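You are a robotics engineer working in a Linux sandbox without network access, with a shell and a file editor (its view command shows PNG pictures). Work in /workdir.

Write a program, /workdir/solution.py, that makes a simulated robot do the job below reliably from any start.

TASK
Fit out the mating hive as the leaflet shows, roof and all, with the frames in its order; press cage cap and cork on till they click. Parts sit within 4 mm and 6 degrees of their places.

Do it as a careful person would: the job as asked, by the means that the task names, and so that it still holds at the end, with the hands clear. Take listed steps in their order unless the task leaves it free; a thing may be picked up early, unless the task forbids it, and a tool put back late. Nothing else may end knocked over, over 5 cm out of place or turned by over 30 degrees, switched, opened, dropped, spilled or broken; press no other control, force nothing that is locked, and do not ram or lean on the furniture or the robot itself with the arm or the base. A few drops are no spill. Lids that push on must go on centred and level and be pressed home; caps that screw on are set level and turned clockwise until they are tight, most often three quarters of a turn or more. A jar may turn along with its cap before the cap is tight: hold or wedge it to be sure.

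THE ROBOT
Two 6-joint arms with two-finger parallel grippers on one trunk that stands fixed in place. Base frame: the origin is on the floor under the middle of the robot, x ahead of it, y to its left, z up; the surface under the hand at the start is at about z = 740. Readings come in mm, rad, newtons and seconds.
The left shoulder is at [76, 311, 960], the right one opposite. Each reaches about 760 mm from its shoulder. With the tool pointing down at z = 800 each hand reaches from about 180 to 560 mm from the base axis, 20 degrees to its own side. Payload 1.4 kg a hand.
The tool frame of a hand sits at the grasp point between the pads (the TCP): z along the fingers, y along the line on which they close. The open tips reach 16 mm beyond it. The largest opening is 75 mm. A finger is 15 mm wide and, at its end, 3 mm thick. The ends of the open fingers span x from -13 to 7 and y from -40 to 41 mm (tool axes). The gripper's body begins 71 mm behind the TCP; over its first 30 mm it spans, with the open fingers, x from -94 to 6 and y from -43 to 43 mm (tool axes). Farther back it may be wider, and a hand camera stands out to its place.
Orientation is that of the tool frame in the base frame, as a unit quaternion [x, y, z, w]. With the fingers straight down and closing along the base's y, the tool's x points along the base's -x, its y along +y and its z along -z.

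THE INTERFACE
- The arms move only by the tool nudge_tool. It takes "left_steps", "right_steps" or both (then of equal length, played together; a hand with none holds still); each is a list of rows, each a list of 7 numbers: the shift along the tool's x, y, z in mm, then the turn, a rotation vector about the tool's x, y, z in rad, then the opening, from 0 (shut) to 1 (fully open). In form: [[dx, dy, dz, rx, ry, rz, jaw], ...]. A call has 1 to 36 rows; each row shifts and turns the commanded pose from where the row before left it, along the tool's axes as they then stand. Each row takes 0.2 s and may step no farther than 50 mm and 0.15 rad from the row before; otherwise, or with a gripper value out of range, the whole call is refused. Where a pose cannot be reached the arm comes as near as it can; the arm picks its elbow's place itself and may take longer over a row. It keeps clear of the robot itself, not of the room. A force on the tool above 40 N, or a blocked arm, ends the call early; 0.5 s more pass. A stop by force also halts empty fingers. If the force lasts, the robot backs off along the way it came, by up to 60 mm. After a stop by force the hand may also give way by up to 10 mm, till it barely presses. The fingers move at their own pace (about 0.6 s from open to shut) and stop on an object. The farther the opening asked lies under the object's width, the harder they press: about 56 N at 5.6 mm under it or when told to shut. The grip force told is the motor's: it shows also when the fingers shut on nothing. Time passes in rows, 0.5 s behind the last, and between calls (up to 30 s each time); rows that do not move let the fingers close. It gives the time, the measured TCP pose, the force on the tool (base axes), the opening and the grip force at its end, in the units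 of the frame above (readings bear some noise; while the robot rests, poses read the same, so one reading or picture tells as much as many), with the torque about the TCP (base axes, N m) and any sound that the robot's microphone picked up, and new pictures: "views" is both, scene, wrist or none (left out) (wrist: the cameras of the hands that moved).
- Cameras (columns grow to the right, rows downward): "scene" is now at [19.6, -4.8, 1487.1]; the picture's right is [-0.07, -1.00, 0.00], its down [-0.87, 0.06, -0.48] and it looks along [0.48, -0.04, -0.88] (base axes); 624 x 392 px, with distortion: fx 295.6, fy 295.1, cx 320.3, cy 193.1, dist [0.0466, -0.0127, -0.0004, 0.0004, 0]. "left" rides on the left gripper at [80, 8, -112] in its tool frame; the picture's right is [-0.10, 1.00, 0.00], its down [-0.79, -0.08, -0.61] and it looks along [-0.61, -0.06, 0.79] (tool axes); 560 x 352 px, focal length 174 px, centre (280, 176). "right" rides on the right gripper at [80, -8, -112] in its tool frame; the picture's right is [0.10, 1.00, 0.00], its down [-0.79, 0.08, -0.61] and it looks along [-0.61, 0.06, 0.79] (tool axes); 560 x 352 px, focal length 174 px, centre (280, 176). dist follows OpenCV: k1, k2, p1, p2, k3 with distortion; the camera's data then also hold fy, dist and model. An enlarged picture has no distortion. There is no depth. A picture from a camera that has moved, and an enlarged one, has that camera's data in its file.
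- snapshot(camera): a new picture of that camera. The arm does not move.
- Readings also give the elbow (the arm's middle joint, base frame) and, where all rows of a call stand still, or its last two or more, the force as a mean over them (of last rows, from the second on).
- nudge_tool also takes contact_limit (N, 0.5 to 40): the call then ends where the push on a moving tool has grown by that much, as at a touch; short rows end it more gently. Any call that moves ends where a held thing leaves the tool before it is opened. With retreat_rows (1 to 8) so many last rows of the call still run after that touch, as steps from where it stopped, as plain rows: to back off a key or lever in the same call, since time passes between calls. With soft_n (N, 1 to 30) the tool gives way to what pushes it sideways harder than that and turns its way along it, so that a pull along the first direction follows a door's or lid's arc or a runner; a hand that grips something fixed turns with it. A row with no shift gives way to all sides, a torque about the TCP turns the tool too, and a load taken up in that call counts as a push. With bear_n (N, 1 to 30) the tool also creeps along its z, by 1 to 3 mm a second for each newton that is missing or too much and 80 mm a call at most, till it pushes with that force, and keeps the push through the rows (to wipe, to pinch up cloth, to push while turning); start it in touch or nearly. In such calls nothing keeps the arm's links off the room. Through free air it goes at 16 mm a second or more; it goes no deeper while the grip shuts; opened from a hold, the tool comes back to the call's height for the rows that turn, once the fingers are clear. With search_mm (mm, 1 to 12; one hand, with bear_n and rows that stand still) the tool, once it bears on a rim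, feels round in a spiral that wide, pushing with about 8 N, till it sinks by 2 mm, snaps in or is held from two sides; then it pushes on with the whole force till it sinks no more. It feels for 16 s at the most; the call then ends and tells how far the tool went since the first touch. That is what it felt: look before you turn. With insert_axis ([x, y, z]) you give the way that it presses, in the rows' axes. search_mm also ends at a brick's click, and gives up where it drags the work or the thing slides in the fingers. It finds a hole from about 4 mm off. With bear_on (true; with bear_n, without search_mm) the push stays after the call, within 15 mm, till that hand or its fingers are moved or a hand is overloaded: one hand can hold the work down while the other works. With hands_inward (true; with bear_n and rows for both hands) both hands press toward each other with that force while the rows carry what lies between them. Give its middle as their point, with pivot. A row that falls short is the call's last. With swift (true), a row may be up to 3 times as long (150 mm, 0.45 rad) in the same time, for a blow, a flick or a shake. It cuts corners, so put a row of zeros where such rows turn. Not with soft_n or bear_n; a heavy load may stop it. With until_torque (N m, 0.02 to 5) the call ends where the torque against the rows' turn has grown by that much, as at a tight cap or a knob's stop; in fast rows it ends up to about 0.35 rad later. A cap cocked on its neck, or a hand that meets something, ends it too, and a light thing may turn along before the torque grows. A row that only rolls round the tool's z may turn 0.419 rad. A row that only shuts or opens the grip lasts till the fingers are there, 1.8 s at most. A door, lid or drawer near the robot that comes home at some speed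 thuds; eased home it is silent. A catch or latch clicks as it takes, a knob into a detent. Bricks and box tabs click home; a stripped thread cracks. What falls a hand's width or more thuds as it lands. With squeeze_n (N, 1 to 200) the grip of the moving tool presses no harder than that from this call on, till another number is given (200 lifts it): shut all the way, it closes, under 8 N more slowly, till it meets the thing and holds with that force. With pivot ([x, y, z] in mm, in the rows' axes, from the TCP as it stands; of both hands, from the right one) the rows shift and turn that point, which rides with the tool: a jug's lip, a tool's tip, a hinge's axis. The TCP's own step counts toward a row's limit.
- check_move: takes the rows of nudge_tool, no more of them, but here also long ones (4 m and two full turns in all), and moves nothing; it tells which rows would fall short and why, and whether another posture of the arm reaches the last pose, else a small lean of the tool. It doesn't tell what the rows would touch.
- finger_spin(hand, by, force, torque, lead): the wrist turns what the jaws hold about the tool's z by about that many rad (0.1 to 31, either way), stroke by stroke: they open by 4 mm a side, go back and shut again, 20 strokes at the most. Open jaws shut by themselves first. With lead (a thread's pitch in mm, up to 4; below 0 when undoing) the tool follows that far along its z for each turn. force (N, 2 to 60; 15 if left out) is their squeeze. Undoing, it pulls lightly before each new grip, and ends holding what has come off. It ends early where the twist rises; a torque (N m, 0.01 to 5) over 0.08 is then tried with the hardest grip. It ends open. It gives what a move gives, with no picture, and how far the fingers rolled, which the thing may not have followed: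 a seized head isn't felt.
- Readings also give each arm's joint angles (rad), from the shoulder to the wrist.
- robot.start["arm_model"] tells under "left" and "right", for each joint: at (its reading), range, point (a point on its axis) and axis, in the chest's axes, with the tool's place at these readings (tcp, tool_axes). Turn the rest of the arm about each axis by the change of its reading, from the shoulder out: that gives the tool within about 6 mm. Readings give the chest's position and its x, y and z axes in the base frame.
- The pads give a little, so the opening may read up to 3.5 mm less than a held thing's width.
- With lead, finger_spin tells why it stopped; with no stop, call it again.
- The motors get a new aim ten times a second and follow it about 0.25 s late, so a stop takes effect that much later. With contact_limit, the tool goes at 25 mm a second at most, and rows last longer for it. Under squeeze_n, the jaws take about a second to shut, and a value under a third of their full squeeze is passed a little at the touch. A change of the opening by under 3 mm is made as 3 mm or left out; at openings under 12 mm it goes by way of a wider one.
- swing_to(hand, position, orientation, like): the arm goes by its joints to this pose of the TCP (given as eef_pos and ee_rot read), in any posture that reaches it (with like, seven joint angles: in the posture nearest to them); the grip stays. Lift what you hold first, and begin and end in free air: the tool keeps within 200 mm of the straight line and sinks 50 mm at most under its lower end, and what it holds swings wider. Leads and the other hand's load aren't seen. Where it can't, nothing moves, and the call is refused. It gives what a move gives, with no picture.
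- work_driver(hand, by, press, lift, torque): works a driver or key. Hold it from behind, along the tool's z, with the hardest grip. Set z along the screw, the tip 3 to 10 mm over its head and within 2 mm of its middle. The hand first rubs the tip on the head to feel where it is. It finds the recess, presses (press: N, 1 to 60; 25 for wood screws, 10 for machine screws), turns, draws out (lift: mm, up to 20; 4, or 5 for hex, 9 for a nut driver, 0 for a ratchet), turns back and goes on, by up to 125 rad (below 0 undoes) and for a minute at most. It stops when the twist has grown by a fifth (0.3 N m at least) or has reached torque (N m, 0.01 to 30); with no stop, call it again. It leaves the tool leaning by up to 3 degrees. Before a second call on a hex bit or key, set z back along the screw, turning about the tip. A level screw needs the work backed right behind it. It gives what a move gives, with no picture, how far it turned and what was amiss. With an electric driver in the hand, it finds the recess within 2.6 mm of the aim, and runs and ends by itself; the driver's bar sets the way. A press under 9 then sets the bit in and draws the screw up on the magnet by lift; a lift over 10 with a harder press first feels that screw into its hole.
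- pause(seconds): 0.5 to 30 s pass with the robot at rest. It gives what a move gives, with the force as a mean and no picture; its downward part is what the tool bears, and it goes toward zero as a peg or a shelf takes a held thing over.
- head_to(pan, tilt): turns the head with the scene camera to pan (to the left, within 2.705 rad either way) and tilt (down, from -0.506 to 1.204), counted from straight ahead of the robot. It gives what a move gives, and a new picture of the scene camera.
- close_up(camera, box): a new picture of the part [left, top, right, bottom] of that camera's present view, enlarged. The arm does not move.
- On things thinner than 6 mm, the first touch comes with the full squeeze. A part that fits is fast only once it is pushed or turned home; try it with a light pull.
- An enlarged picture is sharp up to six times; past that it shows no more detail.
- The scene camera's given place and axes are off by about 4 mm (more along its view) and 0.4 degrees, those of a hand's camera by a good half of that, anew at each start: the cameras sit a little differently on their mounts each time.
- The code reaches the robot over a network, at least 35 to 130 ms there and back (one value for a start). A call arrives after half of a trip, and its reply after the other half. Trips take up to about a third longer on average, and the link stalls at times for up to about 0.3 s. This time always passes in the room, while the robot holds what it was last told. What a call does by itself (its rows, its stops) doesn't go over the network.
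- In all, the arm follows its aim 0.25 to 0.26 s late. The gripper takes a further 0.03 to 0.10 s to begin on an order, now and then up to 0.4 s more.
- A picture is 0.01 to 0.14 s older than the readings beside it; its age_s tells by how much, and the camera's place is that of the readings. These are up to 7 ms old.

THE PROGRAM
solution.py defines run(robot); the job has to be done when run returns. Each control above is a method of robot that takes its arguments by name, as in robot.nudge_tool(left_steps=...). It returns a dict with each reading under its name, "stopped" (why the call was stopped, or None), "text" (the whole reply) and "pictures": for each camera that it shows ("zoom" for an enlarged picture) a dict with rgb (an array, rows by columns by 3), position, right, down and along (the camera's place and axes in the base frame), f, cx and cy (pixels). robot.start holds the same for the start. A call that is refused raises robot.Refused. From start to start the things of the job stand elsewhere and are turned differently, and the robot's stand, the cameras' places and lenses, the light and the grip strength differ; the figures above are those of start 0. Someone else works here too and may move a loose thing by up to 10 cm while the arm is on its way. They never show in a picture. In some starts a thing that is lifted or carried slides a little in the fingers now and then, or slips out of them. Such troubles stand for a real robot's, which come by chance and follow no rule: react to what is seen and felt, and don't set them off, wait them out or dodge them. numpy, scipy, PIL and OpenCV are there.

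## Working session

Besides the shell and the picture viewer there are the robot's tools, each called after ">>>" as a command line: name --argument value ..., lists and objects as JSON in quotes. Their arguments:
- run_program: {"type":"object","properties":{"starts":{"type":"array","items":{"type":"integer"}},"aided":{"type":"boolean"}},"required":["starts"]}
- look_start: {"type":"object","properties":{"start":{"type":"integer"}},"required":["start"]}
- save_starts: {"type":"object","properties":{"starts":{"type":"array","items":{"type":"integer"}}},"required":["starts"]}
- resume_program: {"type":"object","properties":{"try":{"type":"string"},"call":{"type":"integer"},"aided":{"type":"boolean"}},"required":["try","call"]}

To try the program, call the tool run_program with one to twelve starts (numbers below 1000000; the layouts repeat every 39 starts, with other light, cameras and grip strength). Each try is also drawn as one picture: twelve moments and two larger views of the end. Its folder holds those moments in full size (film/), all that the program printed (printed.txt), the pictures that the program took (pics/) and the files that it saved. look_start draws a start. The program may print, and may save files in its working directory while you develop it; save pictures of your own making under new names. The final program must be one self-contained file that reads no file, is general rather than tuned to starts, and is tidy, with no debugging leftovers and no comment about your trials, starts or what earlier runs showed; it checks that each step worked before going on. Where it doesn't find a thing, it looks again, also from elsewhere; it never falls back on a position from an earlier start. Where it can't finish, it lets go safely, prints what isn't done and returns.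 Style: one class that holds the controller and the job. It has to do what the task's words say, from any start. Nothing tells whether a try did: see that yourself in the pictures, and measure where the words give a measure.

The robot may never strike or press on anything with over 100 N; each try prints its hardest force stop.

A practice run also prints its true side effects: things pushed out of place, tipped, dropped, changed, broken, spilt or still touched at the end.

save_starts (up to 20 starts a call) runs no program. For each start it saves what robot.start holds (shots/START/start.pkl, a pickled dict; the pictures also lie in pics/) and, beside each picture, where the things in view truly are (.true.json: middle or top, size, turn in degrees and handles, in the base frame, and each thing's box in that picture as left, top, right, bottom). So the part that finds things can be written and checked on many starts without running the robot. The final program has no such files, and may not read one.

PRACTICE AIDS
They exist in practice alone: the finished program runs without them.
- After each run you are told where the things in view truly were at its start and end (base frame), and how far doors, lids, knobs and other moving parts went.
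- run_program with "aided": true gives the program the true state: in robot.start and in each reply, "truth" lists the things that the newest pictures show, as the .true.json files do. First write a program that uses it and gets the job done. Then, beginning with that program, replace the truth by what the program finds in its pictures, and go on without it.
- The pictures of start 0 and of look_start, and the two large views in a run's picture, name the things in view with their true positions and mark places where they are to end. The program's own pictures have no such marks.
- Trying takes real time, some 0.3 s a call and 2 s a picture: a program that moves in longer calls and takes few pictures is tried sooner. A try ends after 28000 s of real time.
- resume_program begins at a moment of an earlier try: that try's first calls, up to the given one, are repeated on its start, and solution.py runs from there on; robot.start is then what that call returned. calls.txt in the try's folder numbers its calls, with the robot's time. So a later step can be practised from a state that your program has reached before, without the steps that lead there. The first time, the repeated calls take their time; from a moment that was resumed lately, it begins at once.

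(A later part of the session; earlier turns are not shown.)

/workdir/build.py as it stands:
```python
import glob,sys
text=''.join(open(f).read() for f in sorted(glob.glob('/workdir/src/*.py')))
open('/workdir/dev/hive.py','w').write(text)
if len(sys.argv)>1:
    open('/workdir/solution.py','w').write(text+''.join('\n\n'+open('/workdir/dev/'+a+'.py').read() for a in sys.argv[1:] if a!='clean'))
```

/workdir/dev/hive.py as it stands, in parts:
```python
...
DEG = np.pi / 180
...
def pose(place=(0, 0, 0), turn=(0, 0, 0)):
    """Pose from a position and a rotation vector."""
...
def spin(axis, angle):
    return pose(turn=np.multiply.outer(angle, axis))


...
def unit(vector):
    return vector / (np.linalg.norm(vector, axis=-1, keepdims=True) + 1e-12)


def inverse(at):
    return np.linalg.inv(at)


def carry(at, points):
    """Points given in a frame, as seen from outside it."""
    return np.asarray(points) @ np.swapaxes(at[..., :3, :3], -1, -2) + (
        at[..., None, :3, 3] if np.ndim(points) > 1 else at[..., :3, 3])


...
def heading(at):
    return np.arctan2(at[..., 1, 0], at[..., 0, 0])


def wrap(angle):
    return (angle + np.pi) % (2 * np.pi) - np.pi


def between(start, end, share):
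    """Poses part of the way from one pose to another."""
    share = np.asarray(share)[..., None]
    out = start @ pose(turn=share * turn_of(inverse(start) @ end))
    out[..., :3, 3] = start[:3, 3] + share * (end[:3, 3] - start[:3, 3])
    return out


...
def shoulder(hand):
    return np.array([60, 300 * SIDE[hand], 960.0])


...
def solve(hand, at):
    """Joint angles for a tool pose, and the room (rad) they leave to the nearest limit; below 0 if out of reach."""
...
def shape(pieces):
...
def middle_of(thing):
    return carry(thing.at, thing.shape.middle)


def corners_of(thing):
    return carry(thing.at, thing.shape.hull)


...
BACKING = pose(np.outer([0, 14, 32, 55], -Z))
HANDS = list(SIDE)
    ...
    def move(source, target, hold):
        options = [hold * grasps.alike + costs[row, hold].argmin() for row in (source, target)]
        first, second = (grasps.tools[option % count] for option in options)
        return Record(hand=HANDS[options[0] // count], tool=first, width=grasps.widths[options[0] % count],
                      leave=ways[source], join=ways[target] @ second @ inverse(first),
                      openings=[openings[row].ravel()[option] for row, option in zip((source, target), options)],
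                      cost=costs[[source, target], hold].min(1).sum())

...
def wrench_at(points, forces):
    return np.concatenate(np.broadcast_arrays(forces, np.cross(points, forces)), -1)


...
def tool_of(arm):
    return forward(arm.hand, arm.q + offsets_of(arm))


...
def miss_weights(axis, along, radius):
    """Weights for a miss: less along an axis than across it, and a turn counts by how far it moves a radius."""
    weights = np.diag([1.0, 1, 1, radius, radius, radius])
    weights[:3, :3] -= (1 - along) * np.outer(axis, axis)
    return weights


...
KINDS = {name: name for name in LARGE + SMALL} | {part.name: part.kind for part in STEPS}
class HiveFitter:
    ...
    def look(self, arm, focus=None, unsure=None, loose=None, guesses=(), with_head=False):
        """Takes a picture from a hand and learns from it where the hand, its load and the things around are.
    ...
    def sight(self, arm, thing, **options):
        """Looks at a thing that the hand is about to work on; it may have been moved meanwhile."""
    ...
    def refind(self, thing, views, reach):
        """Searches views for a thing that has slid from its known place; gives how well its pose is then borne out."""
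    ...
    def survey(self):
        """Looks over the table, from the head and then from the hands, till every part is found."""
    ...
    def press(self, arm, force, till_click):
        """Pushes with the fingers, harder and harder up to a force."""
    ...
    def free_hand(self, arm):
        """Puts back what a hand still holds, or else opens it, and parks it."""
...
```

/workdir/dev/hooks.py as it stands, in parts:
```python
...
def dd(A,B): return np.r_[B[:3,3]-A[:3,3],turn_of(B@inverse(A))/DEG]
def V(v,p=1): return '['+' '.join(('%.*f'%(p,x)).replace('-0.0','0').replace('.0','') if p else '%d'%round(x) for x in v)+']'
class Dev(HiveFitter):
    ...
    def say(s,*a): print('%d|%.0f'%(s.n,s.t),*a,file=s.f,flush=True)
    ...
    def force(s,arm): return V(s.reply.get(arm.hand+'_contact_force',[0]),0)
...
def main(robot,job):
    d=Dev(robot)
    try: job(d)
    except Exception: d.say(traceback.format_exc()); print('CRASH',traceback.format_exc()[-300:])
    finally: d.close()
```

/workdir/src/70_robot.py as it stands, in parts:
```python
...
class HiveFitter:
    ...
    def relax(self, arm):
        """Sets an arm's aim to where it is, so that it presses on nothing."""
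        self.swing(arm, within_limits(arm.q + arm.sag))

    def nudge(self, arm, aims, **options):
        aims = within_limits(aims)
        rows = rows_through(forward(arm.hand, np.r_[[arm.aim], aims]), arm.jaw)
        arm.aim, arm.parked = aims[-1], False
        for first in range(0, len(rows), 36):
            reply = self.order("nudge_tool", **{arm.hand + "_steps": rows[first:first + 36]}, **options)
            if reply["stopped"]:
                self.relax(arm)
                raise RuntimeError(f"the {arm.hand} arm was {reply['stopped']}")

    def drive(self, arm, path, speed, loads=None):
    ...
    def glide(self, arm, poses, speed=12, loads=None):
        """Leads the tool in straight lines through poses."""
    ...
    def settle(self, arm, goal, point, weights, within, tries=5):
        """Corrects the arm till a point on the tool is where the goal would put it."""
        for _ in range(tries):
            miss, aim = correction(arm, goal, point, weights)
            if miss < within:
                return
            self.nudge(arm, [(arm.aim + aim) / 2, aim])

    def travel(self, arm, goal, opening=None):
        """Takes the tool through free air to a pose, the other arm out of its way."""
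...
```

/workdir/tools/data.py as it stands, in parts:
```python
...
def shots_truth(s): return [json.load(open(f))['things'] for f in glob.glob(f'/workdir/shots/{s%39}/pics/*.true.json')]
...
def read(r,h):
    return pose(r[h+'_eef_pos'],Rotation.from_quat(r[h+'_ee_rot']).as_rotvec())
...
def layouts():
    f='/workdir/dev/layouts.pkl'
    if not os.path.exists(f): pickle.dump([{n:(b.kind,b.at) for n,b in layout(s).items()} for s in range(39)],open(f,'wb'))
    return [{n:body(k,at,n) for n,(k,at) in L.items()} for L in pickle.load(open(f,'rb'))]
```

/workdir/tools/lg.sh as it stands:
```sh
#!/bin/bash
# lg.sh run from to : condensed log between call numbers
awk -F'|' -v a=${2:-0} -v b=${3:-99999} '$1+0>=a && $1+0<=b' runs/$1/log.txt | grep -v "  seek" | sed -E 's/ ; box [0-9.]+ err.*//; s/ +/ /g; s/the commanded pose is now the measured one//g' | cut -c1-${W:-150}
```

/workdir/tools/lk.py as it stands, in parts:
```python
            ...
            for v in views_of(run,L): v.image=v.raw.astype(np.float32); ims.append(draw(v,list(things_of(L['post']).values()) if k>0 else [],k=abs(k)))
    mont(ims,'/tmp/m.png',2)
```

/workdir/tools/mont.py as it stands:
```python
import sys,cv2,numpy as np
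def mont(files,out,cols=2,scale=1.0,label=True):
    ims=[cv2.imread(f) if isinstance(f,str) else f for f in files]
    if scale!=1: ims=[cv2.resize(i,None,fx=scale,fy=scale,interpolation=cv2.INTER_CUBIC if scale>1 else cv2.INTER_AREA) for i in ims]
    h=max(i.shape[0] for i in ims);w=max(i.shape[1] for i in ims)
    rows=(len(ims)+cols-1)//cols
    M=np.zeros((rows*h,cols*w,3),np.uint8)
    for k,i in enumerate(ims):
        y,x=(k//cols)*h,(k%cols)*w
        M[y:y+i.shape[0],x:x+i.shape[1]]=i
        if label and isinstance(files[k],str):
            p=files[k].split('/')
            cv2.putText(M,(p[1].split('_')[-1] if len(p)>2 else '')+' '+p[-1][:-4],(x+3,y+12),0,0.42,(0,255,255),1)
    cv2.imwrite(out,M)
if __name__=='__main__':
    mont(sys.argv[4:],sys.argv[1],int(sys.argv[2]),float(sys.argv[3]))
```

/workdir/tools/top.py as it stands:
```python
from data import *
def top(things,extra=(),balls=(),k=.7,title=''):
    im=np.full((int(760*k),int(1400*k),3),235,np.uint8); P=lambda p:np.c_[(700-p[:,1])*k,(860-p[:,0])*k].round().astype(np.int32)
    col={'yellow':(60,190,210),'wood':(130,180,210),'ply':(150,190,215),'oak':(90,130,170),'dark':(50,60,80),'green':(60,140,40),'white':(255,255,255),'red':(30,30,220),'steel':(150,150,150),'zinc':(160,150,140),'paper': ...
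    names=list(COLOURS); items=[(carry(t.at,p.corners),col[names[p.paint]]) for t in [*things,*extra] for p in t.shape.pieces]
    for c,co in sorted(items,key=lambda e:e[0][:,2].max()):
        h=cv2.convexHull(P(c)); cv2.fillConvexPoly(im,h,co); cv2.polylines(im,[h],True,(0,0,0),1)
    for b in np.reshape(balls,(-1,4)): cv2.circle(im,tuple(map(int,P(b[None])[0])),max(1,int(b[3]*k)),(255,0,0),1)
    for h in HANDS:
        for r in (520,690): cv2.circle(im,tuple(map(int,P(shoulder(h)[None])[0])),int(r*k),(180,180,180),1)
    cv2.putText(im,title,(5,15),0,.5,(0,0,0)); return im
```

```bash
cd /workdir && W=170 tools/lg.sh 023_start19 736 783; echo; W=170 tools/lg.sh 023_start14 407 446
```

```text
736|964 look r [0.9 -1.4 0.4 -0.2 0.1 -0.2] 0.73 float 0.66 rel[2.9 1.3 2.8] TRUE[71.6 -3.4 41.5] y-180
736|964 RESULT float True [1.1 -0.9 0] [0 0 0.3]
736|964 PINCH crown board right cost 7.0 open [37 37] tool [-21 0 27] z [0 4 -9] at [302 -361 755]
738|969 look r [-0.6 0.4 2.3 -0.3 -0.6 0] 0.58 crown 0.61 err[-3.8 -1.8 0]
740|972 settle 3.3>1.0/1
741|972 look r [1.2 -0.5 0.7 0 -0.5 -0.1] 0.51 crown 0.51 err[-2.3 -0.9 0]
745|978 settle 3.8>1.6/2
746|979 opening 11.8
748|982 ! nudge_tool stopped in row 1 (right hand): the held thing left the tool;  ['stopped in row 1 (right hand): the held thing left the tool; ']
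749|983 TROUBLE the right arm was stopped in row 1 (right hand): the held thing left the tool; 
754|992 SURVEY
761|992 refind crown board 0.32 [-20 9 0 0 0 0] err[-20.6 7.2 31.5]
761|992 refind cap 0.73 [-2 -2 0 0 0 1] err[-5.1 -2.8 0]
761|992 refind cork 0.56 [-3 0 0 0 0 5] err[-5.8 -1.8 0]
761|992 refind cage 0.60 [-3 0 0 0 0 -1] err[-1.9 -0.8 0.5]
761|992 PINCH crown board right cost 7.0 open [37 37] tool [-21 0 27] z [0 4 -9] at [286 -352 786]
763|1000 look r [2.3 -1.7 3 -0.3 -0.4 -0.3] 0.37 crown 0.17 err[-20.6 7.2 31.5]
763|1000 refind crown board 0.04 [0 0 0 0 0 0] err[-20.6 7.2 31.5]
765|1003 settle 4.0>1.0/1
766|1003 look r [0 0 0 0 0 0] 0.19 crown 0.16 err[-20.6 7.2 31.5]
766|1003 refind crown board 0.01 [0 0 0 0 0 0] err[-20.6 7.2 31.5]
769|1009 settle 3.1>1.3/1
770|1010 opening 0.0
770|1010 TROUBLE the crown board isn't between the fingers
775|1020 SURVEY
782|1020 refind crown board 0.29 [0 0 0 0 0 0] err[-20.6 7.2 31.5]
782|1020 PINCH crown board right cost 7.0 open [37 37] tool [-21 0 27] z [0 4 -9] at [286 -352 786]

407|603 refind box 0.50 [2 0 0 0 0 0] err[1.1 -1.5 0.5]
407|603 refind cork 0.71 [-1 -4 0 0 0 4] err[-1.1 -0.8 0]
407|603 refind guard 0.54 [-6 -9 0 0 0 0] err[0.5 -1.4 1.3] tilt 60/60
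407|603 refind feeder 0.59 [-7 1 0 0 0 -2] err[1.2 -0.2 0]
407|603 PINCH guard left cost 8.6 open [30 13] tool [-35 -2 61] z [4 -7 -5] at [645 16 746]
409|612 look l [2.6 1 1.8 0.3 -0.8 0.1] 0.60 guard 0.48 err[-4.9 -0.4 1.3] tilt 60/60
411|613 look l [-1.1 -0.7 -0.5 -0.6 0.6 -0.1] 0.57 guard 0.62 err[1.5 0.4 1.3] tilt 60/60
415|618 settle 7.7>1.8/4
419|624 settle 3.2>1.2/2
420|625 opening 2.9
422|630 ! nudge_tool stopped in row 8 (left hand): the held thing left the tool;  ['stopped in row 8 (left hand): the held thing left the tool; ']
423|630 TROUBLE the left arm was stopped in row 8 (left hand): the held thing left the tool; 
428|642 SURVEY
435|642 refind guard 0.32 [-83 79 0 0 0 -135] err[1.8 -60.9 158.6] tilt 90/57
435|642 SHOVE guard [23 19 0 0 0 73]
437|651 look l [0.5 -0.5 3.1 0.1 -0.4 -0.2] 0.24 guard 0.10 err[1.8 -60.9 158.6] tilt 90/57
437|651 refind guard 0.08 [0 0 0 0 0 0] err[1.8 -60.9 158.6] tilt 90/57
441|657 settle 6.7>2.8/3
445|666 look l [-0.5 -1.2 -0.7 -0.4 0.2 0.1] 0.27 guard 0.20 err[1.8 -60.9 158.6] tilt 90/57
445|666 refind guard 0.13 [0 0 0 0 0 0] err[1.8 -60.9 158.6] tilt 90/57
445|666 shoved [0 0 0 0 0 0]
445|666 SHOVE guard [-12 -40 0 0 0 66]
```

```bash
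cd /workdir && tail -qn1 runs/023*/log.txt; for r in runs/023*; do echo $r $(grep -c "close_up\|snapshot" $r/calls.txt) $(wc -l < $r/calls.txt); done; cd tools; python3 - <<'E'
from data import *
L=layouts()
for n in ('landing board','guard','cage','cap','cork','float','feeder','crown board','roof','honey frame','box'):
    d=[min(np.linalg.norm((middle_of(W[n])-shoulder(h))[:2]) for h in HANDS) for W in L if n in W]
    print(n,len(d),np.sort(d).round().astype(int)[[0,4,10,19,28,32,35,-2,-1]])
E
```

```text
788|1087 real 1554 cpu 101
622|1022 real 1334 cpu 105
896|1179 real 1677 cpu 88
378|580 real 762 cpu 71
runs/023_start0 202 788
runs/023_start14 149 622
runs/023_start19 213 896
runs/023_start5 118 378
landing board 39 [415 499 521 575 630 655 675 709 740]
guard 39 [348 423 483 604 660 702 721 738 742]
cage 39 [137 280 430 548 599 645 668 709 753]Traceback (most recent call last):
  File "<stdin>", line 5, in <module>
IndexError: index 35 is out of bounds for axis 0 with size 35
```

```bash
cd /workdir/tools && python3 - <<'E'
from top import *
L=layouts()
ims=[top(L[k].values(),k=.36,title=str(k))[15:-30] for k in (1,4,6,8,13,16,21,28,36,38,7,9)]
for im,k in zip(ims,(1,4,6,8,13,16,21,28,36,38,7,9)): cv2.putText(im,str(k),(5,15),0,.5,(0,0,0))
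cv2.imwrite('/tmp/m.png',np.vstack([np.hstack(ims[i:i+3]) for i in range(0,12,3)]))
E
```

```text
(no output)
```

View /tmp/m.png

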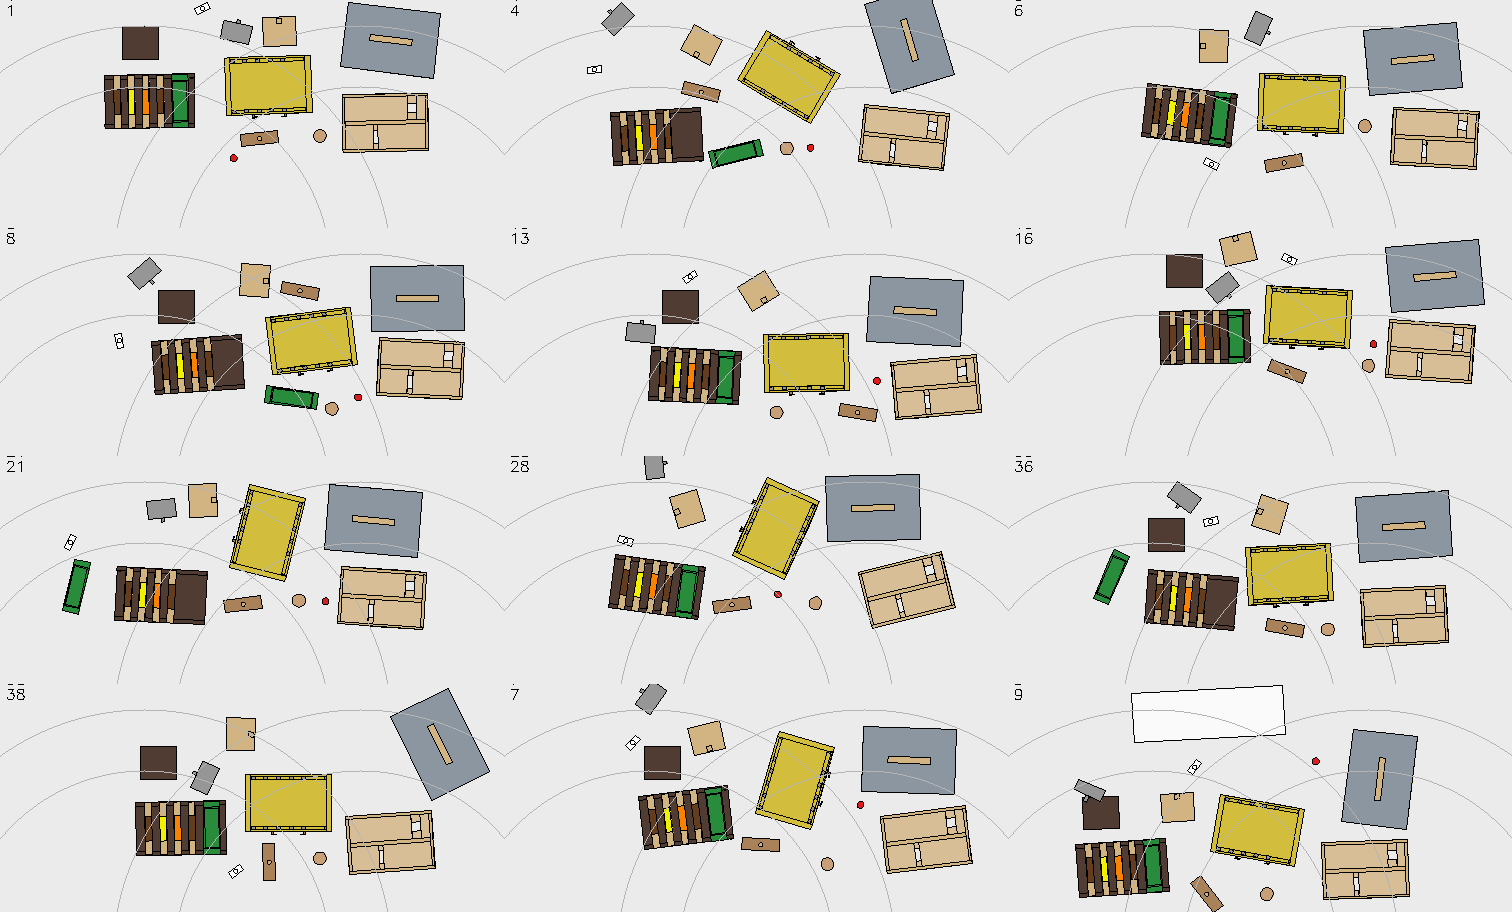

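```bash
cd /workdir && for r in runs/023*; do grep -h "SHOVE\|shoved" $r/log.txt | head -8 | tr '\n' ';'; echo; done; cd tools; python3 - <<'E'
from data import *
L=layouts()
for k in range(39):
    g=[t for T in shots_truth(k) for t in T if t['name']=='mouse guard']
    W=L[k]; out=[]
    for n in ('guard','landing board'):
        t=W[n]; p=middle_of(t) if n=='guard' else carry(t.at,[0,-30,19.]); h=min(HANDS,key=lambda h:np.linalg.norm(p-shoulder(h))); d=(shoulder(h)-p)[:2]
        ax=t.at[:3,2] if n=='guard' else -t.at[:3,1]
        out.append('%s%.0f/%.0f'%(h[0],np.linalg.norm(d),wrap(np.arctan2(ax[1],ax[0])-np.arctan2(d[1],d[0]))/DEG))
    odd=[(n,round(np.arccos(t.at[2,2].clip(-1,1))/DEG),round(corners_of(t)[:,2].min())) for n,t in W.items() if n not in('leaflet',) and (abs(np.arccos(t.at[2,2].clip(-1,1))/DEG-(60 if n=='guard' else 0))>1 or round(corners_of(t)[:,2].min()) not in (740,750))]
    print(k,*out,odd or '',[n for n in KINDS if n not in W and n not in('leaflet','parts block','rack')] or '',end=' | ')
E
```

```text
19|38 SHOVE landing board [-19 6 0 0 0 24];30|73   shoved [-29 8 0 0 0 9];30|73 SHOVE landing board [-8 2 0 0 0 11];37|91   shoved [-15 2 0 0 0 6];434|602 SHOVE guard [48 -21 0 0 0 58];441|624   shoved [17 -45 0 0 0 9];441|624 SHOVE guard [2 75 0 0 0 61];449|643   shoved [-17 84 0 0 0 8];
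435|642 SHOVE guard [23 19 0 0 0 73];445|666   shoved [0 0 0 0 0 0];445|666 SHOVE guard [-12 -40 0 0 0 66];455|688   shoved [-31 -19 0 0 0 62];469|705 SHOVE guard [-51 -47 0 0 0 57];478|729   shoved [-67 -41 0 0 0 56];492|747 SHOVE guard [-21 -60 0 0 0 77];502|772   shoved [11 -83 0 0 0 0];

71|147 SHOVE landing board [-28 -25 0 0 0 -57];82|185   shoved [-69 -63 0 0 0 1];82|185 SHOVE landing board [-36 -9 0 0 0 -49];91|206   shoved [-57 -34 0 0 0 -7];91|206 SHOVE landing board [-14 -10 0 0 0 -26];98|222   shoved [-13 -25 0 0 0 -6];
0 l702/-93 l563/-97   | 1 l721/-171 r737/164   | 2 l614/42 l482/11   | 3 l423/-105 l527/146   | 4 l715/-142 l622/-17   | 5 l483/-159 l658/167   | 6 l742/90 l647/-79  ['cap'] | 7 l725/-126 l604/30   | 8 l629/42 r667/64   | 9 l490/-45 l452/-168 [('guard', 29, 740)]  | 10 l371/-174 r551/43   | 11 l546/-55 r516/-20   | 12 l716/-26 l566/-56   | 13 l473/172 r625/6   | 14 l592/54 l600/148   | 15 l691/-137 r604/44   | 16 l623/58 l766/-148   | 17 l432/-72 l616/-90   | 18 l677/-15 l615/158   | 19 l437/20 l601/87   | 20 l458/-148 l482/86   | 21 l609/12 l665/109   | 22 l626/118 l508/58  ['cork'] | 23 l649/-128 l445/-178   | 24 l376/-123 l508/-30   | 25 l348/-37 l495/-85   | 26 l576/98 r599/-55   | 27 l604/164 l654/95   | 28 l738/99 l609/-66   | 29 l679/-5 l594/-154   | 30 l660/-151 l528/17   | 31 l574/7 l491/9   | 32 l370/179 l486/158   | 33 l562/-57 l508/-61   | 34 l583/-115 l536/-150   | 35 l633/-71 l503/-54  ['cap'] | 36 l646/-28 l675/-81  ['cap'] | 37 l436/-74 l476/5   | 38 l527/-97 l687/115  ['cap'] | 
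```

```bash
cd /workdir && cat runs/02[0-3]*/log.txt runs/01[6-9]*/log.txt | grep -h "  ! " | sed -E 's/^[0-9|]+ +! //; s/[0-9]+(\.[0-9]+)?/N/g; s/(left|right) /H /g' | cut -c1-330 | sort | uniq -c | sort -rn | head -14
```

```text
     96 nudge_tool None ['stops so far: N, the hardest at N N']
     19 nudge_tool None ["H hand out of reach, approached as far as the arm can: row N (row N: the arm would meet the robot's body; short by N mm and N rad)"]
      8 swing_to None ['stops so far: N, the hardest at N N']
      8 nudge_tool None ['the H forearm leant on something, up to N N']
      4 nudge_tool stopped in row N (H hand): the held thing H the tool; the commanded pose is now the measured one ['stopped in row N (H hand): the held thing H the tool; the commanded pose is now the measured one']
      4 nudge_tool None ['the H tool went since the first touch: [N, -N, -N]']
      3 nudge_tool None ['the H tool went since the first touch: [N, N, -N]']
      2 nudge_tool stopped in row N (H hand): the force on the tool passed its limit at N N (the readings are from after the stop); the commanded pose is now the measured one ['stopped in row N (H hand): the force on the tool passed its limit at N N (the readings are from after the stop); the commanded pose is now the measured one']
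      2 nudge_tool stopped in row N (H hand): the arm was blocked; the commanded pose is now the measured one ['stopped in row N (H hand): the arm was blocked; the commanded pose is now the measured one']
      2 nudge_tool None ['H hand out of reach, approached as far as the arm can: row N (row N: the arm is stretched; short by N mm and N rad)']
      1 nudge_tool stopped in row N (H hand): the held thing H the tool; the commanded pose is now the measured one ['heard: thud', 'stops so far: N, the hardest at N N', 'stopped in row N (H hand): the held thing H the tool; the commanded pose is now the measured one']
      1 nudge_tool stopped in row N (H hand): the force on the tool passed its limit at N N (the readings are from after the stop); the commanded pose is now the measured one ['stops so far: N, the hardest at N N', 'stopped in row N (H hand): the force on the tool passed its limit at N N (the readings are from after the stop); the comma
      1 nudge_tool stopped in row N (H hand): the arm was blocked (hand on something outside); the commanded pose is now the measured one ['stopped in row N (H hand): the arm was blocked (hand on something outside); the commanded pose is now the measured one']
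      1 nudge_tool stopped in row N (H hand): it sank and bears again, or is held from two sides; the commanded pose is now the measured one ['the H tool went since the first touch: [N, -N, -N]', 'heard: snap', 'stopped in row N (H hand): it sank and bears again, or is held from two sides; the commanded pose is now the measured one']
```

```bash
cd /workdir && cat > dev/exp5.py <<'E'
def press_test(d,name,local,pitch,spread,move,N,mu):
    th=d.things[name]; p=carry(th.at,np.array(local,float)); hand=min(HANDS,key=lambda h:np.linalg.norm(p-shoulder(h))); arm=d.arms[hand]
    out=unit((p-shoulder(hand))*[1,1,0]); az=np.arctan2(out[1],out[0])
    if name=='guard': az=az+wrap(2*(heading(th.at)+np.pi/2-az))/2
    best=None
    for pt in np.arange(pitch,72,3):
        T=pose(p)@spin(Z,az)@spin(Y,np.pi-pt*DEG)@pose([-4.5,0,-16])
        if solve(hand,T)[1]>0.06: break
    d.say('PRESS',name,hand,'pitch',pt,'room %.2f'%solve(hand,T)[1],'N',N,'mu',mu,'spread',spread,'move',move)
    rel=inverse(th.at)@T
    d.travel(arm,pose(25*Z)@T@BACKING[2],spread); d.sight(arm,th); T=th.at@rel
    d.glide(arm,[pose(10*Z)@T],8); d.settle(arm,pose(10*Z)@T,14*Z,miss_weights(Z,1,30),1.5,3); d.look(arm,unsure=th); T=th.at@rel
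    d.glide(arm,[T],5,no_loads); d.press(arm,-N*Z,False)
    T=tool_of(arm); tip=carry(T,16*Z); a=th.at; v=-out*move[0]+np.cross(Z,out)*move[1]
    way=np.array([pose(tip+s*v,s*move[2]*DEG*Z)@pose(-tip)@T for s in np.linspace(0,1,6)])
    d.say('  rooms',solve(hand,way)[1].round(2).tolist())
    tw=np.sign(move[2])*mu*N*20
    d.glide(arm,way[1:],6,lambda tools:wrench_at(carry(tools,16*Z),N*(mu*unit(v)-Z))+np.r_[0,0,0,0,0,tw])
    d.say('  tool went',V(carry(tool_of(arm),16*Z)-tip),V(dd(T,tool_of(arm))[3:]),'wanted',V(v),d.force(arm))
    th.at=tool_of(arm)@inverse(T)@a; th.at=pose((middle_of(th)-middle_of(Record(at=a,shape=th.shape)))*[1,1,0])@pose(carry(a,th.shape.middle),wrap(heading(th.at)-heading(a))*Z)@pose(-carry(a,th.shape.middle))@a; pred=th.at
    d.relax(arm); d.glide(arm,[pose(10*Z)@tool_of(arm),pose(25*Z)@tool_of(arm)@BACKING[2]])
    r=d.look(arm,unsure=th,guesses=between(a,th.at,[.66,.33,0])); d.refind(th,r.views,70)
    c=lambda A:carry(A,np.array(local,float))
    d.say('  THING went',V(c(th.at)-c(a),0),V(dd(a,th.at)[3:],0),'predicted',V(c(pred)-c(a),0),V(dd(a,pred)[3:],0))
def job(d):
    d.survey()
    for a in [('guard',(0,0,18),45,56,(25,0,0),5,.6),('guard',(0,0,18),45,56,(10,0,25),8,.6),('guard',(0,0,22),45,60,(0,0,-25),5,.6),('guard',(0,0,18),45,0,(0,25,0),4,.8),
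              ('landing board',(0,5,9),45,0,(20,0,0),5,.6),('landing board',(0,5,9),45,50,(0,0,25),7,.6),('landing board',(0,5,9),45,0,(0,30,0),3,.8)]:
        try: press_test(d,*a)
        except RuntimeError as e:
            d.say('TROUBLE',e)
            for arm in d.arms.values(): d.free_hand(arm)
def run(robot): main(robot,job)
E
python3 - <<'E'
import re
p='/workdir/src/70_robot.py'; s=open(p).read()
s=s.replace('''            if reply["stopped"]:
                self.relax(arm)
                raise RuntimeError(f"the {arm.hand} arm was {reply['stopped']}")
''','''            if reply["stopped"] or "out of reach" in reply["text"]:
                self.relax(arm)
                raise RuntimeError(f"the {arm.hand} arm was {reply['stopped'] or 'short of its aim'}")
''')
open(p,'w').write(s)
E
python3 build.py hooks exp5
```

```text
(no output)
```

>>> run_program --starts '[15,27,30,13]' --aided true

```text
start 15: the program ran to its end; ended at 233 s after 112 calls; force stops 1, the hardest at 41 N; side effects: none; picture: runs/024_start15/film.png
truly, at the start (base frame, mm): hive box middle [365.0, -79.0, 807.0], turned -3.0 degrees; landing board middle [595.0, 25.0, 753.0], turned -17.0 degrees; mouse guard middle [750.0, 344.0, 745.0], turned 137.0 degrees; foundation frame middle [344.0, 383.0, 797.0], turned -68.0 degrees; brood frame middle [374.0, 309.0, 797.0], turned -68.0 degrees; brood frame middle [328.0, 420.0, 797.0], turned -68.0 degrees; honey frame middle [359.0, 346.0, 797.0], turned -68.0 degrees; frame feeder middle [435.0, 102.0, 787.0], turned -70.0 degrees; feeder float middle [287.0, 92.0, 782.0], turned 19.0 degrees; crown board middle [360.0, -324.0, 755.0], turned -93.0 degrees; queen cage middle [622.0, 133.0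, 776.0], turned -140.0 degrees; hive roof middle [596.0, -360.0, 773.0], turned 2.0 degrees; feed cork middle [641.0, -77.0, 752.0], turned -154.0 degrees; frame rack middle [363.0, 337.0, 787.0], turned -68.0 degrees; parts block middle [550.0, 360.0, 752.0], turned -90.0 degrees
truly, at the end (base frame, mm): hive box middle [365.0, -94.0, 807.0], turned -10.0 degrees; landing board middle [595.0, 25.0, 753.0], turned -17.0 degrees; mouse guard middle [750.0, 344.0, 745.0], turned 137.0 degrees; foundation frame middle [344.0, 383.0, 797.0], turned -68.0 degrees; brood frame middle [374.0, 309.0, 797.0], turned -68.0 degrees; honey frame middle [359.0, 346.0, 797.0], turned -68.0 degrees; frame feeder middle [505.0, 82.0, 787.0], turned -29.0 degrees; feeder float middle [287.0, 92.0, 782.0], turned 19.0 degrees; crown board middle [360.0, -324.0, 755.0], turned -93.0 degrees; queen cage middle [622.0, 133.0, 776.0], turned -140.0 degrees; hive roof middle [596.0, -360.0, 773.0], turned 2.0 degrees; feed cork middle [641.0, -77.0, 752.0], turned -154.0 degrees; leaflet middle [807.0, 43.0, 873.0], turned -94.0 degrees; parts block middle [550.0, 360.0, 752.0], turned -90.0 degrees; frame rack middle [363.0, 337.0, 787.0], turned -68.0 degrees

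start 27: the program ran to its end; ended at 164 s after 107 calls; force stops 0; side effects: none; picture: runs/024_start27/film.png
truly, at the start (base frame, mm): hive box middle [627.0, 30.0, 807.0], turned -174.0 degrees; landing board middle [706.0, 215.0, 753.0], turned -5.0 degrees; mouse guard middle [639.0, 472.0, 745.0], turned 91.0 degrees; foundation frame middle [420.0, 350.0, 797.0], turned -91.0 degrees; brood frame middle [419.0, 270.0, 797.0], turned -91.0 degrees; brood frame middle [421.0, 390.0, 797.0], turned -91.0 degrees; honey frame middle [420.0, 310.0, 797.0], turned -91.0 degrees; frame feeder middle [418.0, 215.0, 797.0], turned -91.0 degrees; feeder float middle [407.0, 80.0, 782.0], turned -29.0 degrees; crown board middle [465.0, -389.0, 755.0], turned -86.0 degrees; queen cage middle [554.0, 220.0, 776.0], turned 162.0 degrees; hive roof middle [667.0, -228.0, 773.0], turned -90.0 degrees; cage cap middle [442.0, -40.0, 746.0], turned 79.0 degrees; feed cork middle [362.0, -210.0, 752.0], turned 78.0 degrees; frame rack middle [420.0, 300.0, 787.0], turned -91.0 degrees
truly, at the end (base frame, mm): hive box middle [627.0, 30.0, 807.0], turned -174.0 degrees; landing board middle [701.0, 249.0, 753.0], turned -1.0 degrees; mouse guard middle [649.0, 477.0, 745.0], turned 84.0 degrees; foundation frame middle [421.0, 346.0, 797.0], turned -92.0 degrees; brood frame middle [419.0, 266.0, 797.0], turned -92.0 degrees; brood frame middle [422.0, 383.0, 797.0], turned -93.0 degrees; honey frame middle [420.0, 306.0, 797.0], turned -92.0 degrees; frame feeder middle [417.0, 211.0, 797.0], turned -92.0 degrees; feeder float middle [407.0, 80.0, 782.0], turned -29.0 degrees; crown board middle [465.0, -389.0, 755.0], turned -86.0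 degrees; queen cage middle [582.0, 185.0, 748.0], turned -146.0 degrees; hive roof middle [667.0, -228.0, 773.0], turned -90.0 degrees; cage cap middle [442.0, -40.0, 746.0], turned 79.0 degrees; feed cork middle [362.0, -210.0, 752.0], turned 78.0 degrees; parts block middle [650.0, 360.0, 752.0], turned -90.0 degrees; frame rack middle [420.0, 295.0, 787.0], turned -92.0 degrees

start 30: the program ran to its end; ended at 192 s after 107 calls; force stops 1, the hardest at 40 N; side effects: mh feeder is still touched; picture: runs/024_start30/film.png
truly, at the start (base frame, mm): hive box middle [543.0, 36.0, 807.0], turned 16.0 degrees; landing board middle [612.0, 228.0, 753.0], turned -81.0 degrees; mouse guard middle [720.0, 292.0, 745.0], turned 118.0 degrees; foundation frame middle [412.0, 388.0, 797.0], turned -76.0 degrees; brood frame middle [431.0, 311.0, 797.0], turned -76.0 degrees; brood frame middle [402.0, 427.0, 797.0], turned -76.0 degrees; honey frame middle [422.0, 349.0, 797.0], turned -76.0 degrees; frame feeder middle [445.0, 257.0, 797.0], turned -76.0 degrees; feeder float middle [370.0, -146.0, 782.0], turned -78.0 degrees; crown board middle [390.0, -355.0, 755.0], turned -89.0 degrees; queen cage middle [704.0, 369.0, 776.0], turned 151.0 degrees; hive roof middle [633.0, -265.0, 773.0], turned -91.0 degrees; cage cap middle [378.0, -67.0, 746.0], turned -166.0 degrees; feed cork middle [342.0, -2.0, 752.0], turned 107.0 degrees; frame rack middle [424.0, 340.0, 787.0], turned -76.0 degrees
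truly, at the end (base frame, mm): hive box middle [543.0, 36.0, 807.0], turned 16.0 degrees; landing board middle [593.0, 243.0, 753.0], turned -82.0 degrees; mouse guard middle [729.0, 328.0, 745.0], turned 106.0 degrees; foundation frame middle [406.0, 389.0, 797.0], turned -79.0 degrees; brood frame middle [421.0, 315.0, 797.0], turned -83.0 degrees; brood frame middle [399.0, 428.0, 797.0], turned -79.0 degrees; honey frame middle [414.0, 350.0, 797.0], turned -79.0 degrees; frame feeder middle [430.0, 284.0, 797.0], turned -83.0 degrees; feeder float middle [370.0, -146.0, 782.0], turned -78.0 degrees; crown board middle [390.0, -355.0, 755.0], turned -89.0 degrees; queen cage middle [703.0, 378.0, 777.0], turned 144.0 degrees; hive roof middle [633.0, -265.0, 773.0], turned -91.0 degrees; cage cap middle [378.0, -67.0, 746.0], turned -166.0 degrees; feed cork middle [342.0, -2.0, 752.0], turned 107.0 degrees; parts block middle [599.0, 361.0, 752.0], turned -90.0 degrees; frame rack middle [416.0, 340.0, 787.0], turned -79.0 degrees

start 13: the program ran to its end; ended at 236 s after 118 calls; force stops 0; side effects: none; picture: runs/024_start13/film.png
truly, at the start (base frame, mm): hive box middle [441.0, -139.0, 807.0], turned -89.0 degrees; landing board middle [645.0, -6.0, 753.0], turned -58.0 degrees; mouse guard middle [533.0, 321.0, 745.0], turned 85.0 degrees; foundation frame middle [411.0, 220.0, 797.0], turned -93.0 degrees; brood frame middle [407.0, 141.0, 797.0], turned -93.0 degrees; brood frame middle [413.0, 260.0, 797.0], turned -93.0 degrees; honey frame middle [409.0, 181.0, 797.0], turned -93.0 degrees; frame feeder middle [405.0, 86.0, 797.0], turned -93.0 degrees; feeder float middle [307.0, -281.0, 782.0], turned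 170.0 degrees; crown board middle [377.0, -499.0, 755.0], turned -85.0 degrees; queen cage middle [684.0, 184.0, 776.0], turned -144.0 degrees; hive roof middle [589.0, -441.0, 773.0], turned -93.0 degrees; cage cap middle [395.0, -334.0, 746.0], turned 27.0 degrees; feed cork middle [307.0, -56.0, 752.0], turned 55.0 degrees; frame rack middle [409.0, 171.0, 787.0], turned -93.0 degrees; parts block middle [600.0, 210.0, 752.0], turned -90.0 degrees
truly, at the end (base frame, mm): hive box middle [481.0, -155.0, 807.0], turned -74.0 degrees; landing board middle [645.0, -6.0, 753.0], turned -58.0 degrees; mouse guard middle [537.0, 319.0, 745.0], turned 80.0 degrees; foundation frame middle [421.0, 208.0, 797.0], turned -96.0 degrees; brood frame middle [413.0, 129.0, 797.0], turned -96.0 degrees; brood frame middle [425.0, 246.0, 797.0], turned -96.0 degrees; honey frame middle [417.0, 168.0, 797.0], turned -96.0 degrees; frame feeder middle [408.0, 74.0, 797.0], turned -96.0 degrees; feeder float middle [307.0, -281.0, 782.0], turned 170.0 degrees; crown board middle [377.0, -499.0, 755.0], turned -85.0 degrees; queen cage middle [684.0, 184.0, 776.0], turned -144.0 degrees; hive roof middle [589.0, -441.0, 773.0], turned -93.0 degrees; feed cork middle [307.0, -56.0, 752.0], turned 55.0 degrees; parts block middle [600.0, 210.0, 752.0], turned -90.0 degrees; frame rack middle [416.0, 158.0, 787.0], turned -96.0 degrees; leaflet middle [845.0, -164.0, 873.0], turned -97.0 degrees
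```

```bash
cd /workdir && for s in 15 27 30 13; do echo == $s; grep -h "PRESS\|went\|TROUBLE\| press\|Error" runs/024_start$s/log.txt | sed -E 's/^[0-9|]+ +//; s/PRESS //; s/landing board/LB/' | cut -c1-110; done
```

```text
== 15
guard left pitch 63 room 0.08 N 5 mu 0.6 spread 56 move (25, 0, 0)
press [1.3 -1.1 0.8 -0.8 -0.3 -0.4] [0 1 8] 
tool went [-28.9 9.1 -8] [-1 1 1.1] wanted [-25 -1.2 0] [17 1 3]
THING went [-5 1 0] [0 0 0] predicted [-29 9 0] [0 0 1]
guard left pitch 69 room 0.10 N 8 mu 0.6 spread 56 move (10, 0, 25)
press [0.1 -2.6 -2.9 -0.8 0.1 -0.8] [-7 1 10] 
TROUBLE the left arm doesn't reach
guard left pitch 69 room 0.05 N 5 mu 0.6 spread 60 move (0, 0, -25)
press [0.6 -2.2 0 -0.3 -0.1 -0.6] [5 -1 6] 
tool went [-4.3 -17.1 -10.3] [-2.9 0.8 -25.9] wanted [0 0 0] [13 -4 0]
THING went [-4 -10 0] [0 0 -1] predicted [6 -15 0] [0 0 -26]
guard left pitch 69 room 0.10 N 4 mu 0.8 spread 0 move (0, 25, 0)
press [-0.1 -3.2 -0.2 -0.1 0.2 -0.4] [-6 1 7] 
tool went [-6.1 26.4 -5.1] [-0.1 1.5 0.6] wanted [-1.1 25 0] [10 -6 2]
THING went [1 -2 0] [0 0 0] predicted [-8 26 0] [0 0 1]
LB left pitch 45 room 0.74 N 5 mu 0.6 spread 0 move (20, 0, 0)
TROUBLE the left arm was stopped in row 2 (left hand): the force on the tool passed its limit at 41 N (the rea
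LB left pitch 45 room 0.74 N 7 mu 0.6 spread 50 move (0, 0, 25)
press [-1.5 0.9 -0.1 0.6 0.4 -0.5] [-1 0 9] 
tool went [-3.8 4.7 -3.2] [1.2 1.4 25.1] wanted [0 0 0] [-9 7 12]
THING went [-5 1 0] [0 0 25] predicted [-5 1 0] [0 0 25]
LB left pitch 45 room 0.78 N 3 mu 0.8 spread 0 move (0, 30, 0)
press [-0.9 -1.1 0.4 0 0 -0.2] [-2 0 4] 
tool went [16.3 33.4 -1.3] [1.1 -0.3 2] wanted [13.7 26.7 0] [-10 0 8]
THING went [16 33 0] [0 0 2] predicted [16 33 0] [0 0 2]
== 27
guard left pitch 45 room 0.74 N 5 mu 0.6 spread 56 move (25, 0, 0)
press [-0.1 0 -0.6 0 0 0] [6 2 5] 
tool went [-30.3 -9.1 -13.8] [-0.1 1.8 -0.5] wanted [-23.9 -7.3 0] [12 3 0]
THING went [-5 -1 0] [0 0 2] predicted [-31 -9 0] [0 0 -1]
guard left pitch 45 room 0.76 N 8 mu 0.6 spread 56 move (10, 0, 25)
press [-2 0.1 -2.3 0 0.7 0.2] [-1 -1 7] 
tool went [-29.3 -7.8 -14.7] [-1.5 4.5 24.4] wanted [-9.6 -2.9 0] [8 5 6]
THING went [-2 4 0] [0 0 5] predicted [-30 -8 0] [0 0 24]
guard left pitch 45 room 0.73 N 5 mu 0.6 spread 60 move (0, 0, -25)
press [-1 -0.1 -1.6 -0.1 0.3 0.1] [-1 0 4] 
tool went [-6.1 3.4 -2.1] [0.3 1.2 -24.7] wanted [0 0 0] [-12 -5 7]
THING went [3 3 0] [0 0 -9] predicted [-7 5 0] [0 0 -25]
guard left pitch 45 room 0.63 N 4 mu 0.8 spread 0 move (0, 25, 0)
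press [0 -0.1 0 -0.1 0 0.1] [3 1 2] 
tool went [-23.8 31.7 -16.7] [0.7 3.5 1.6] wanted [-7.4 23.9 0] [-11 -9 5]
THING went [-1 6 0] [0 0 0] predicted [-25 32 0] [0 0 2]
LB left pitch 45 room 0.28 N 5 mu 0.6 spread 0 move (20, 0, 0)
press [-0.8 1.7 -1.7 0 0.3 0.1] [-3 -1 6] 
tool went [-20.9 2.5 -0.4] [0 0.2 0] wanted [-19.9 2.4 0] [12 -2 3]
THING went [-14 2 0] [0 0 0] predicted [-21 2 0] [0 0 0]
LB left pitch 45 room 0.39 N 7 mu 0.6 spread 50 move (0, 0, 25)
press [0 1.6 -1.6 -0.1 0.1 0.1] [6 0 6] 
tool went [-5.2 3.7 -1.5] [0 1.7 25.3] wanted [0 0 0] [-16 4 11]
THING went [1 -1 0] [0 0 3] predicted [-4 3 0] [0 0 25]
LB left pitch 45 room 0.37 N 3 mu 0.8 spread 0 move (0, 30, 0)
press [-1.8 -0.5 -1.3 -0.1 0.5 -0.2] [-1 0 3] 
tool went [2.8 37.8 -1.8] [1.2 0.5 0.5] wanted [3.7 29.8 0] [-16 -2 6]
THING went [4 35 0] [0 0 1] predicted [3 38 0] [0 0 1]
== 30
guard left pitch 45 room 0.21 N 5 mu 0.6 spread 56 move (25, 0, 0)
press [-6.6 -0.9 -7.8 0.1 1.9 -0.2] [4 -1 3] 
tool went [-22.8 -0.9 -6.3] [-0.6 -0.6 0.2] wanted [-25 0.4 0] [14 -1 0]
THING went [-2 -1 0] [0 0 0] predicted [-23 -1 0] [0 0 0]
guard left pitch 45 room 0.22 N 8 mu 0.6 spread 56 move (10, 0, 25)
press [-11.5 0.3 -13.1 0 2.8 -0.1] [0 -1 6] 
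TROUBLE the left arm doesn't reach
guard left pitch 45 room 0.19 N 5 mu 0.6 spread 60 move (0, 0, -25)
press [-0.6 -0.3 -0.9 -0.1 0.2 -0.1] [7 0 5] 
tool went [-7.3 2.1 -3.2] [1 1.8 -24.9] wanted [0 0 0] [7 -2 5]
THING went [3 3 0] [0 0 -5] predicted [-7 4 0] [0 0 -25]
guard left pitch 45 room 0.24 N 4 mu 0.8 spread 0 move (0, 25, 0)
press [-1.9 1.5 -4.7 -0.1 0.6 0] [5 -1 2] 
tool went [-2.1 42.4 -1.3] [1.8 0.5 1.7] wanted [0.3 25 0] [15 -2 1]
THING went [2 37 0] [0 0 -8] predicted [-2 43 0] [0 0 2]
LB left pitch 45 room 1.05 N 5 mu 0.6 spread 0 move (20, 0, 0)
press [-0.5 0.9 0.3 0 0.2 0.2] [-2 0 6] 
tool went [-27.5 2.7 -7.2] [-0.1 1.4 0.1] wanted [-19.9 2.4 0] [11 -1 1]
THING went [-28 3 0] [0 0 0] predicted [-28 3 0] [0 0 0]
LB left pitch 45 room 1.21 N 7 mu 0.6 spread 50 move (0, 0, 25)
TROUBLE the left arm was stopped in row 7 (left hand): the force on the tool passed its limit at 40 N (the rea
LB left pitch 45 room 1.21 N 3 mu 0.8 spread 0 move (0, 30, 0)
press [0.4 0.3 1 0.1 -0.1 0.1] [1 0 4] 
tool went [-1.9 27.9 -3.8] [-0.2 1.4 1] wanted [3.7 29.8 0] [-10 -3 8]
THING went [-2 28 0] [0 0 1] predicted [-2 28 0] [0 0 1]
== 13
guard left pitch 45 room 0.89 N 5 mu 0.6 spread 56 move (25, 0, 0)
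press [0 0.8 -0.6 -0.1 0 0.2] [0 1 4] 
tool went [-44.3 2.8 -18.7] [0.3 4.5 0.7] wanted [-25 -1.1 0] [6 1 -2]
THING went [-17 6 0] [0 0 2] predicted [-46 3 0] [0 0 1]
guard left pitch 45 room 0.81 N 8 mu 0.6 spread 56 move (10, 0, 25)
press [-5.3 -0.5 -3.3 -0.3 1.4 0.3] [1 0 7] 
tool went [-39 0.3 -11.5] [0.1 6.5 24.2] wanted [-10 -0.7 0] [-7 6 12]
THING went [-4 -1 0] [0 0 4] predicted [-40 1 0] [0 0 24]
guard left pitch 45 room 0.86 N 5 mu 0.6 spread 60 move (0, 0, -25)
press [-0.2 -0.3 -0.2 0 0.1 0.1] [0 1 3] 
tool went [-8.6 3 -8.4] [1 2.6 -24.6] wanted [0 0 0] [-8 -2 7]
THING went [3 1 0] [0 0 -3] predicted [-9 5 0] [0 0 -25]
guard left pitch 45 room 0.88 N 4 mu 0.8 spread 0 move (0, 25, 0)
press [-7.4 -0.5 -4.9 -0.1 2 0.1] [-1 0 3] 
tool went [-12.2 23.8 -8.9] [0.2 2.5 0.2] wanted [-1.8 24.9 0] [-6 -5 6]
THING went [-1 1 0] [0 0 2] predicted [-12 24 0] [0 0 0]
LB right pitch 45 room 0.22 N 5 mu 0.6 spread 0 move (20, 0, 0)
press [-1 1.3 0.6 0 0.1 0.2] [3 2 8] 
tool went [-16.2 -8.6 -0.5] [0.6 0.1 -1.3] wanted [-17.9 -8.9 0] [13 8 5]
THING went [-17 -8 0] [0 0 -1] predicted [-17 -8 0] [0 0 -1]
LB right pitch 45 room 0.39 N 7 mu 0.6 spread 50 move (0, 0, 25)
press [-1.4 -0.7 0 -0.1 0.3 -0.3] [-2 -1 11] 
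tool went [-14.1 8.8 -4.7] [-1.8 3.2 21.8] wanted [0 0 0] [-11 4 14]
THING went [-13 4 0] [0 0 22] predicted [-13 4 0] [0 0 22]
LB right pitch 45 room 0.47 N 3 mu 0.8 spread 0 move (0, 30, 0)
press [0.5 -1.2 1.1 0 -0.1 -0.1] [-1 -1 7] 
tool went [-7.2 15 -1.1] [0.3 0.4 -0.4] wanted [-13.8 26.7 0] [-6 -12 8]
THING went [-7 15 0] [0 0 0] predicted [-7 15 0] [0 0 0]
```

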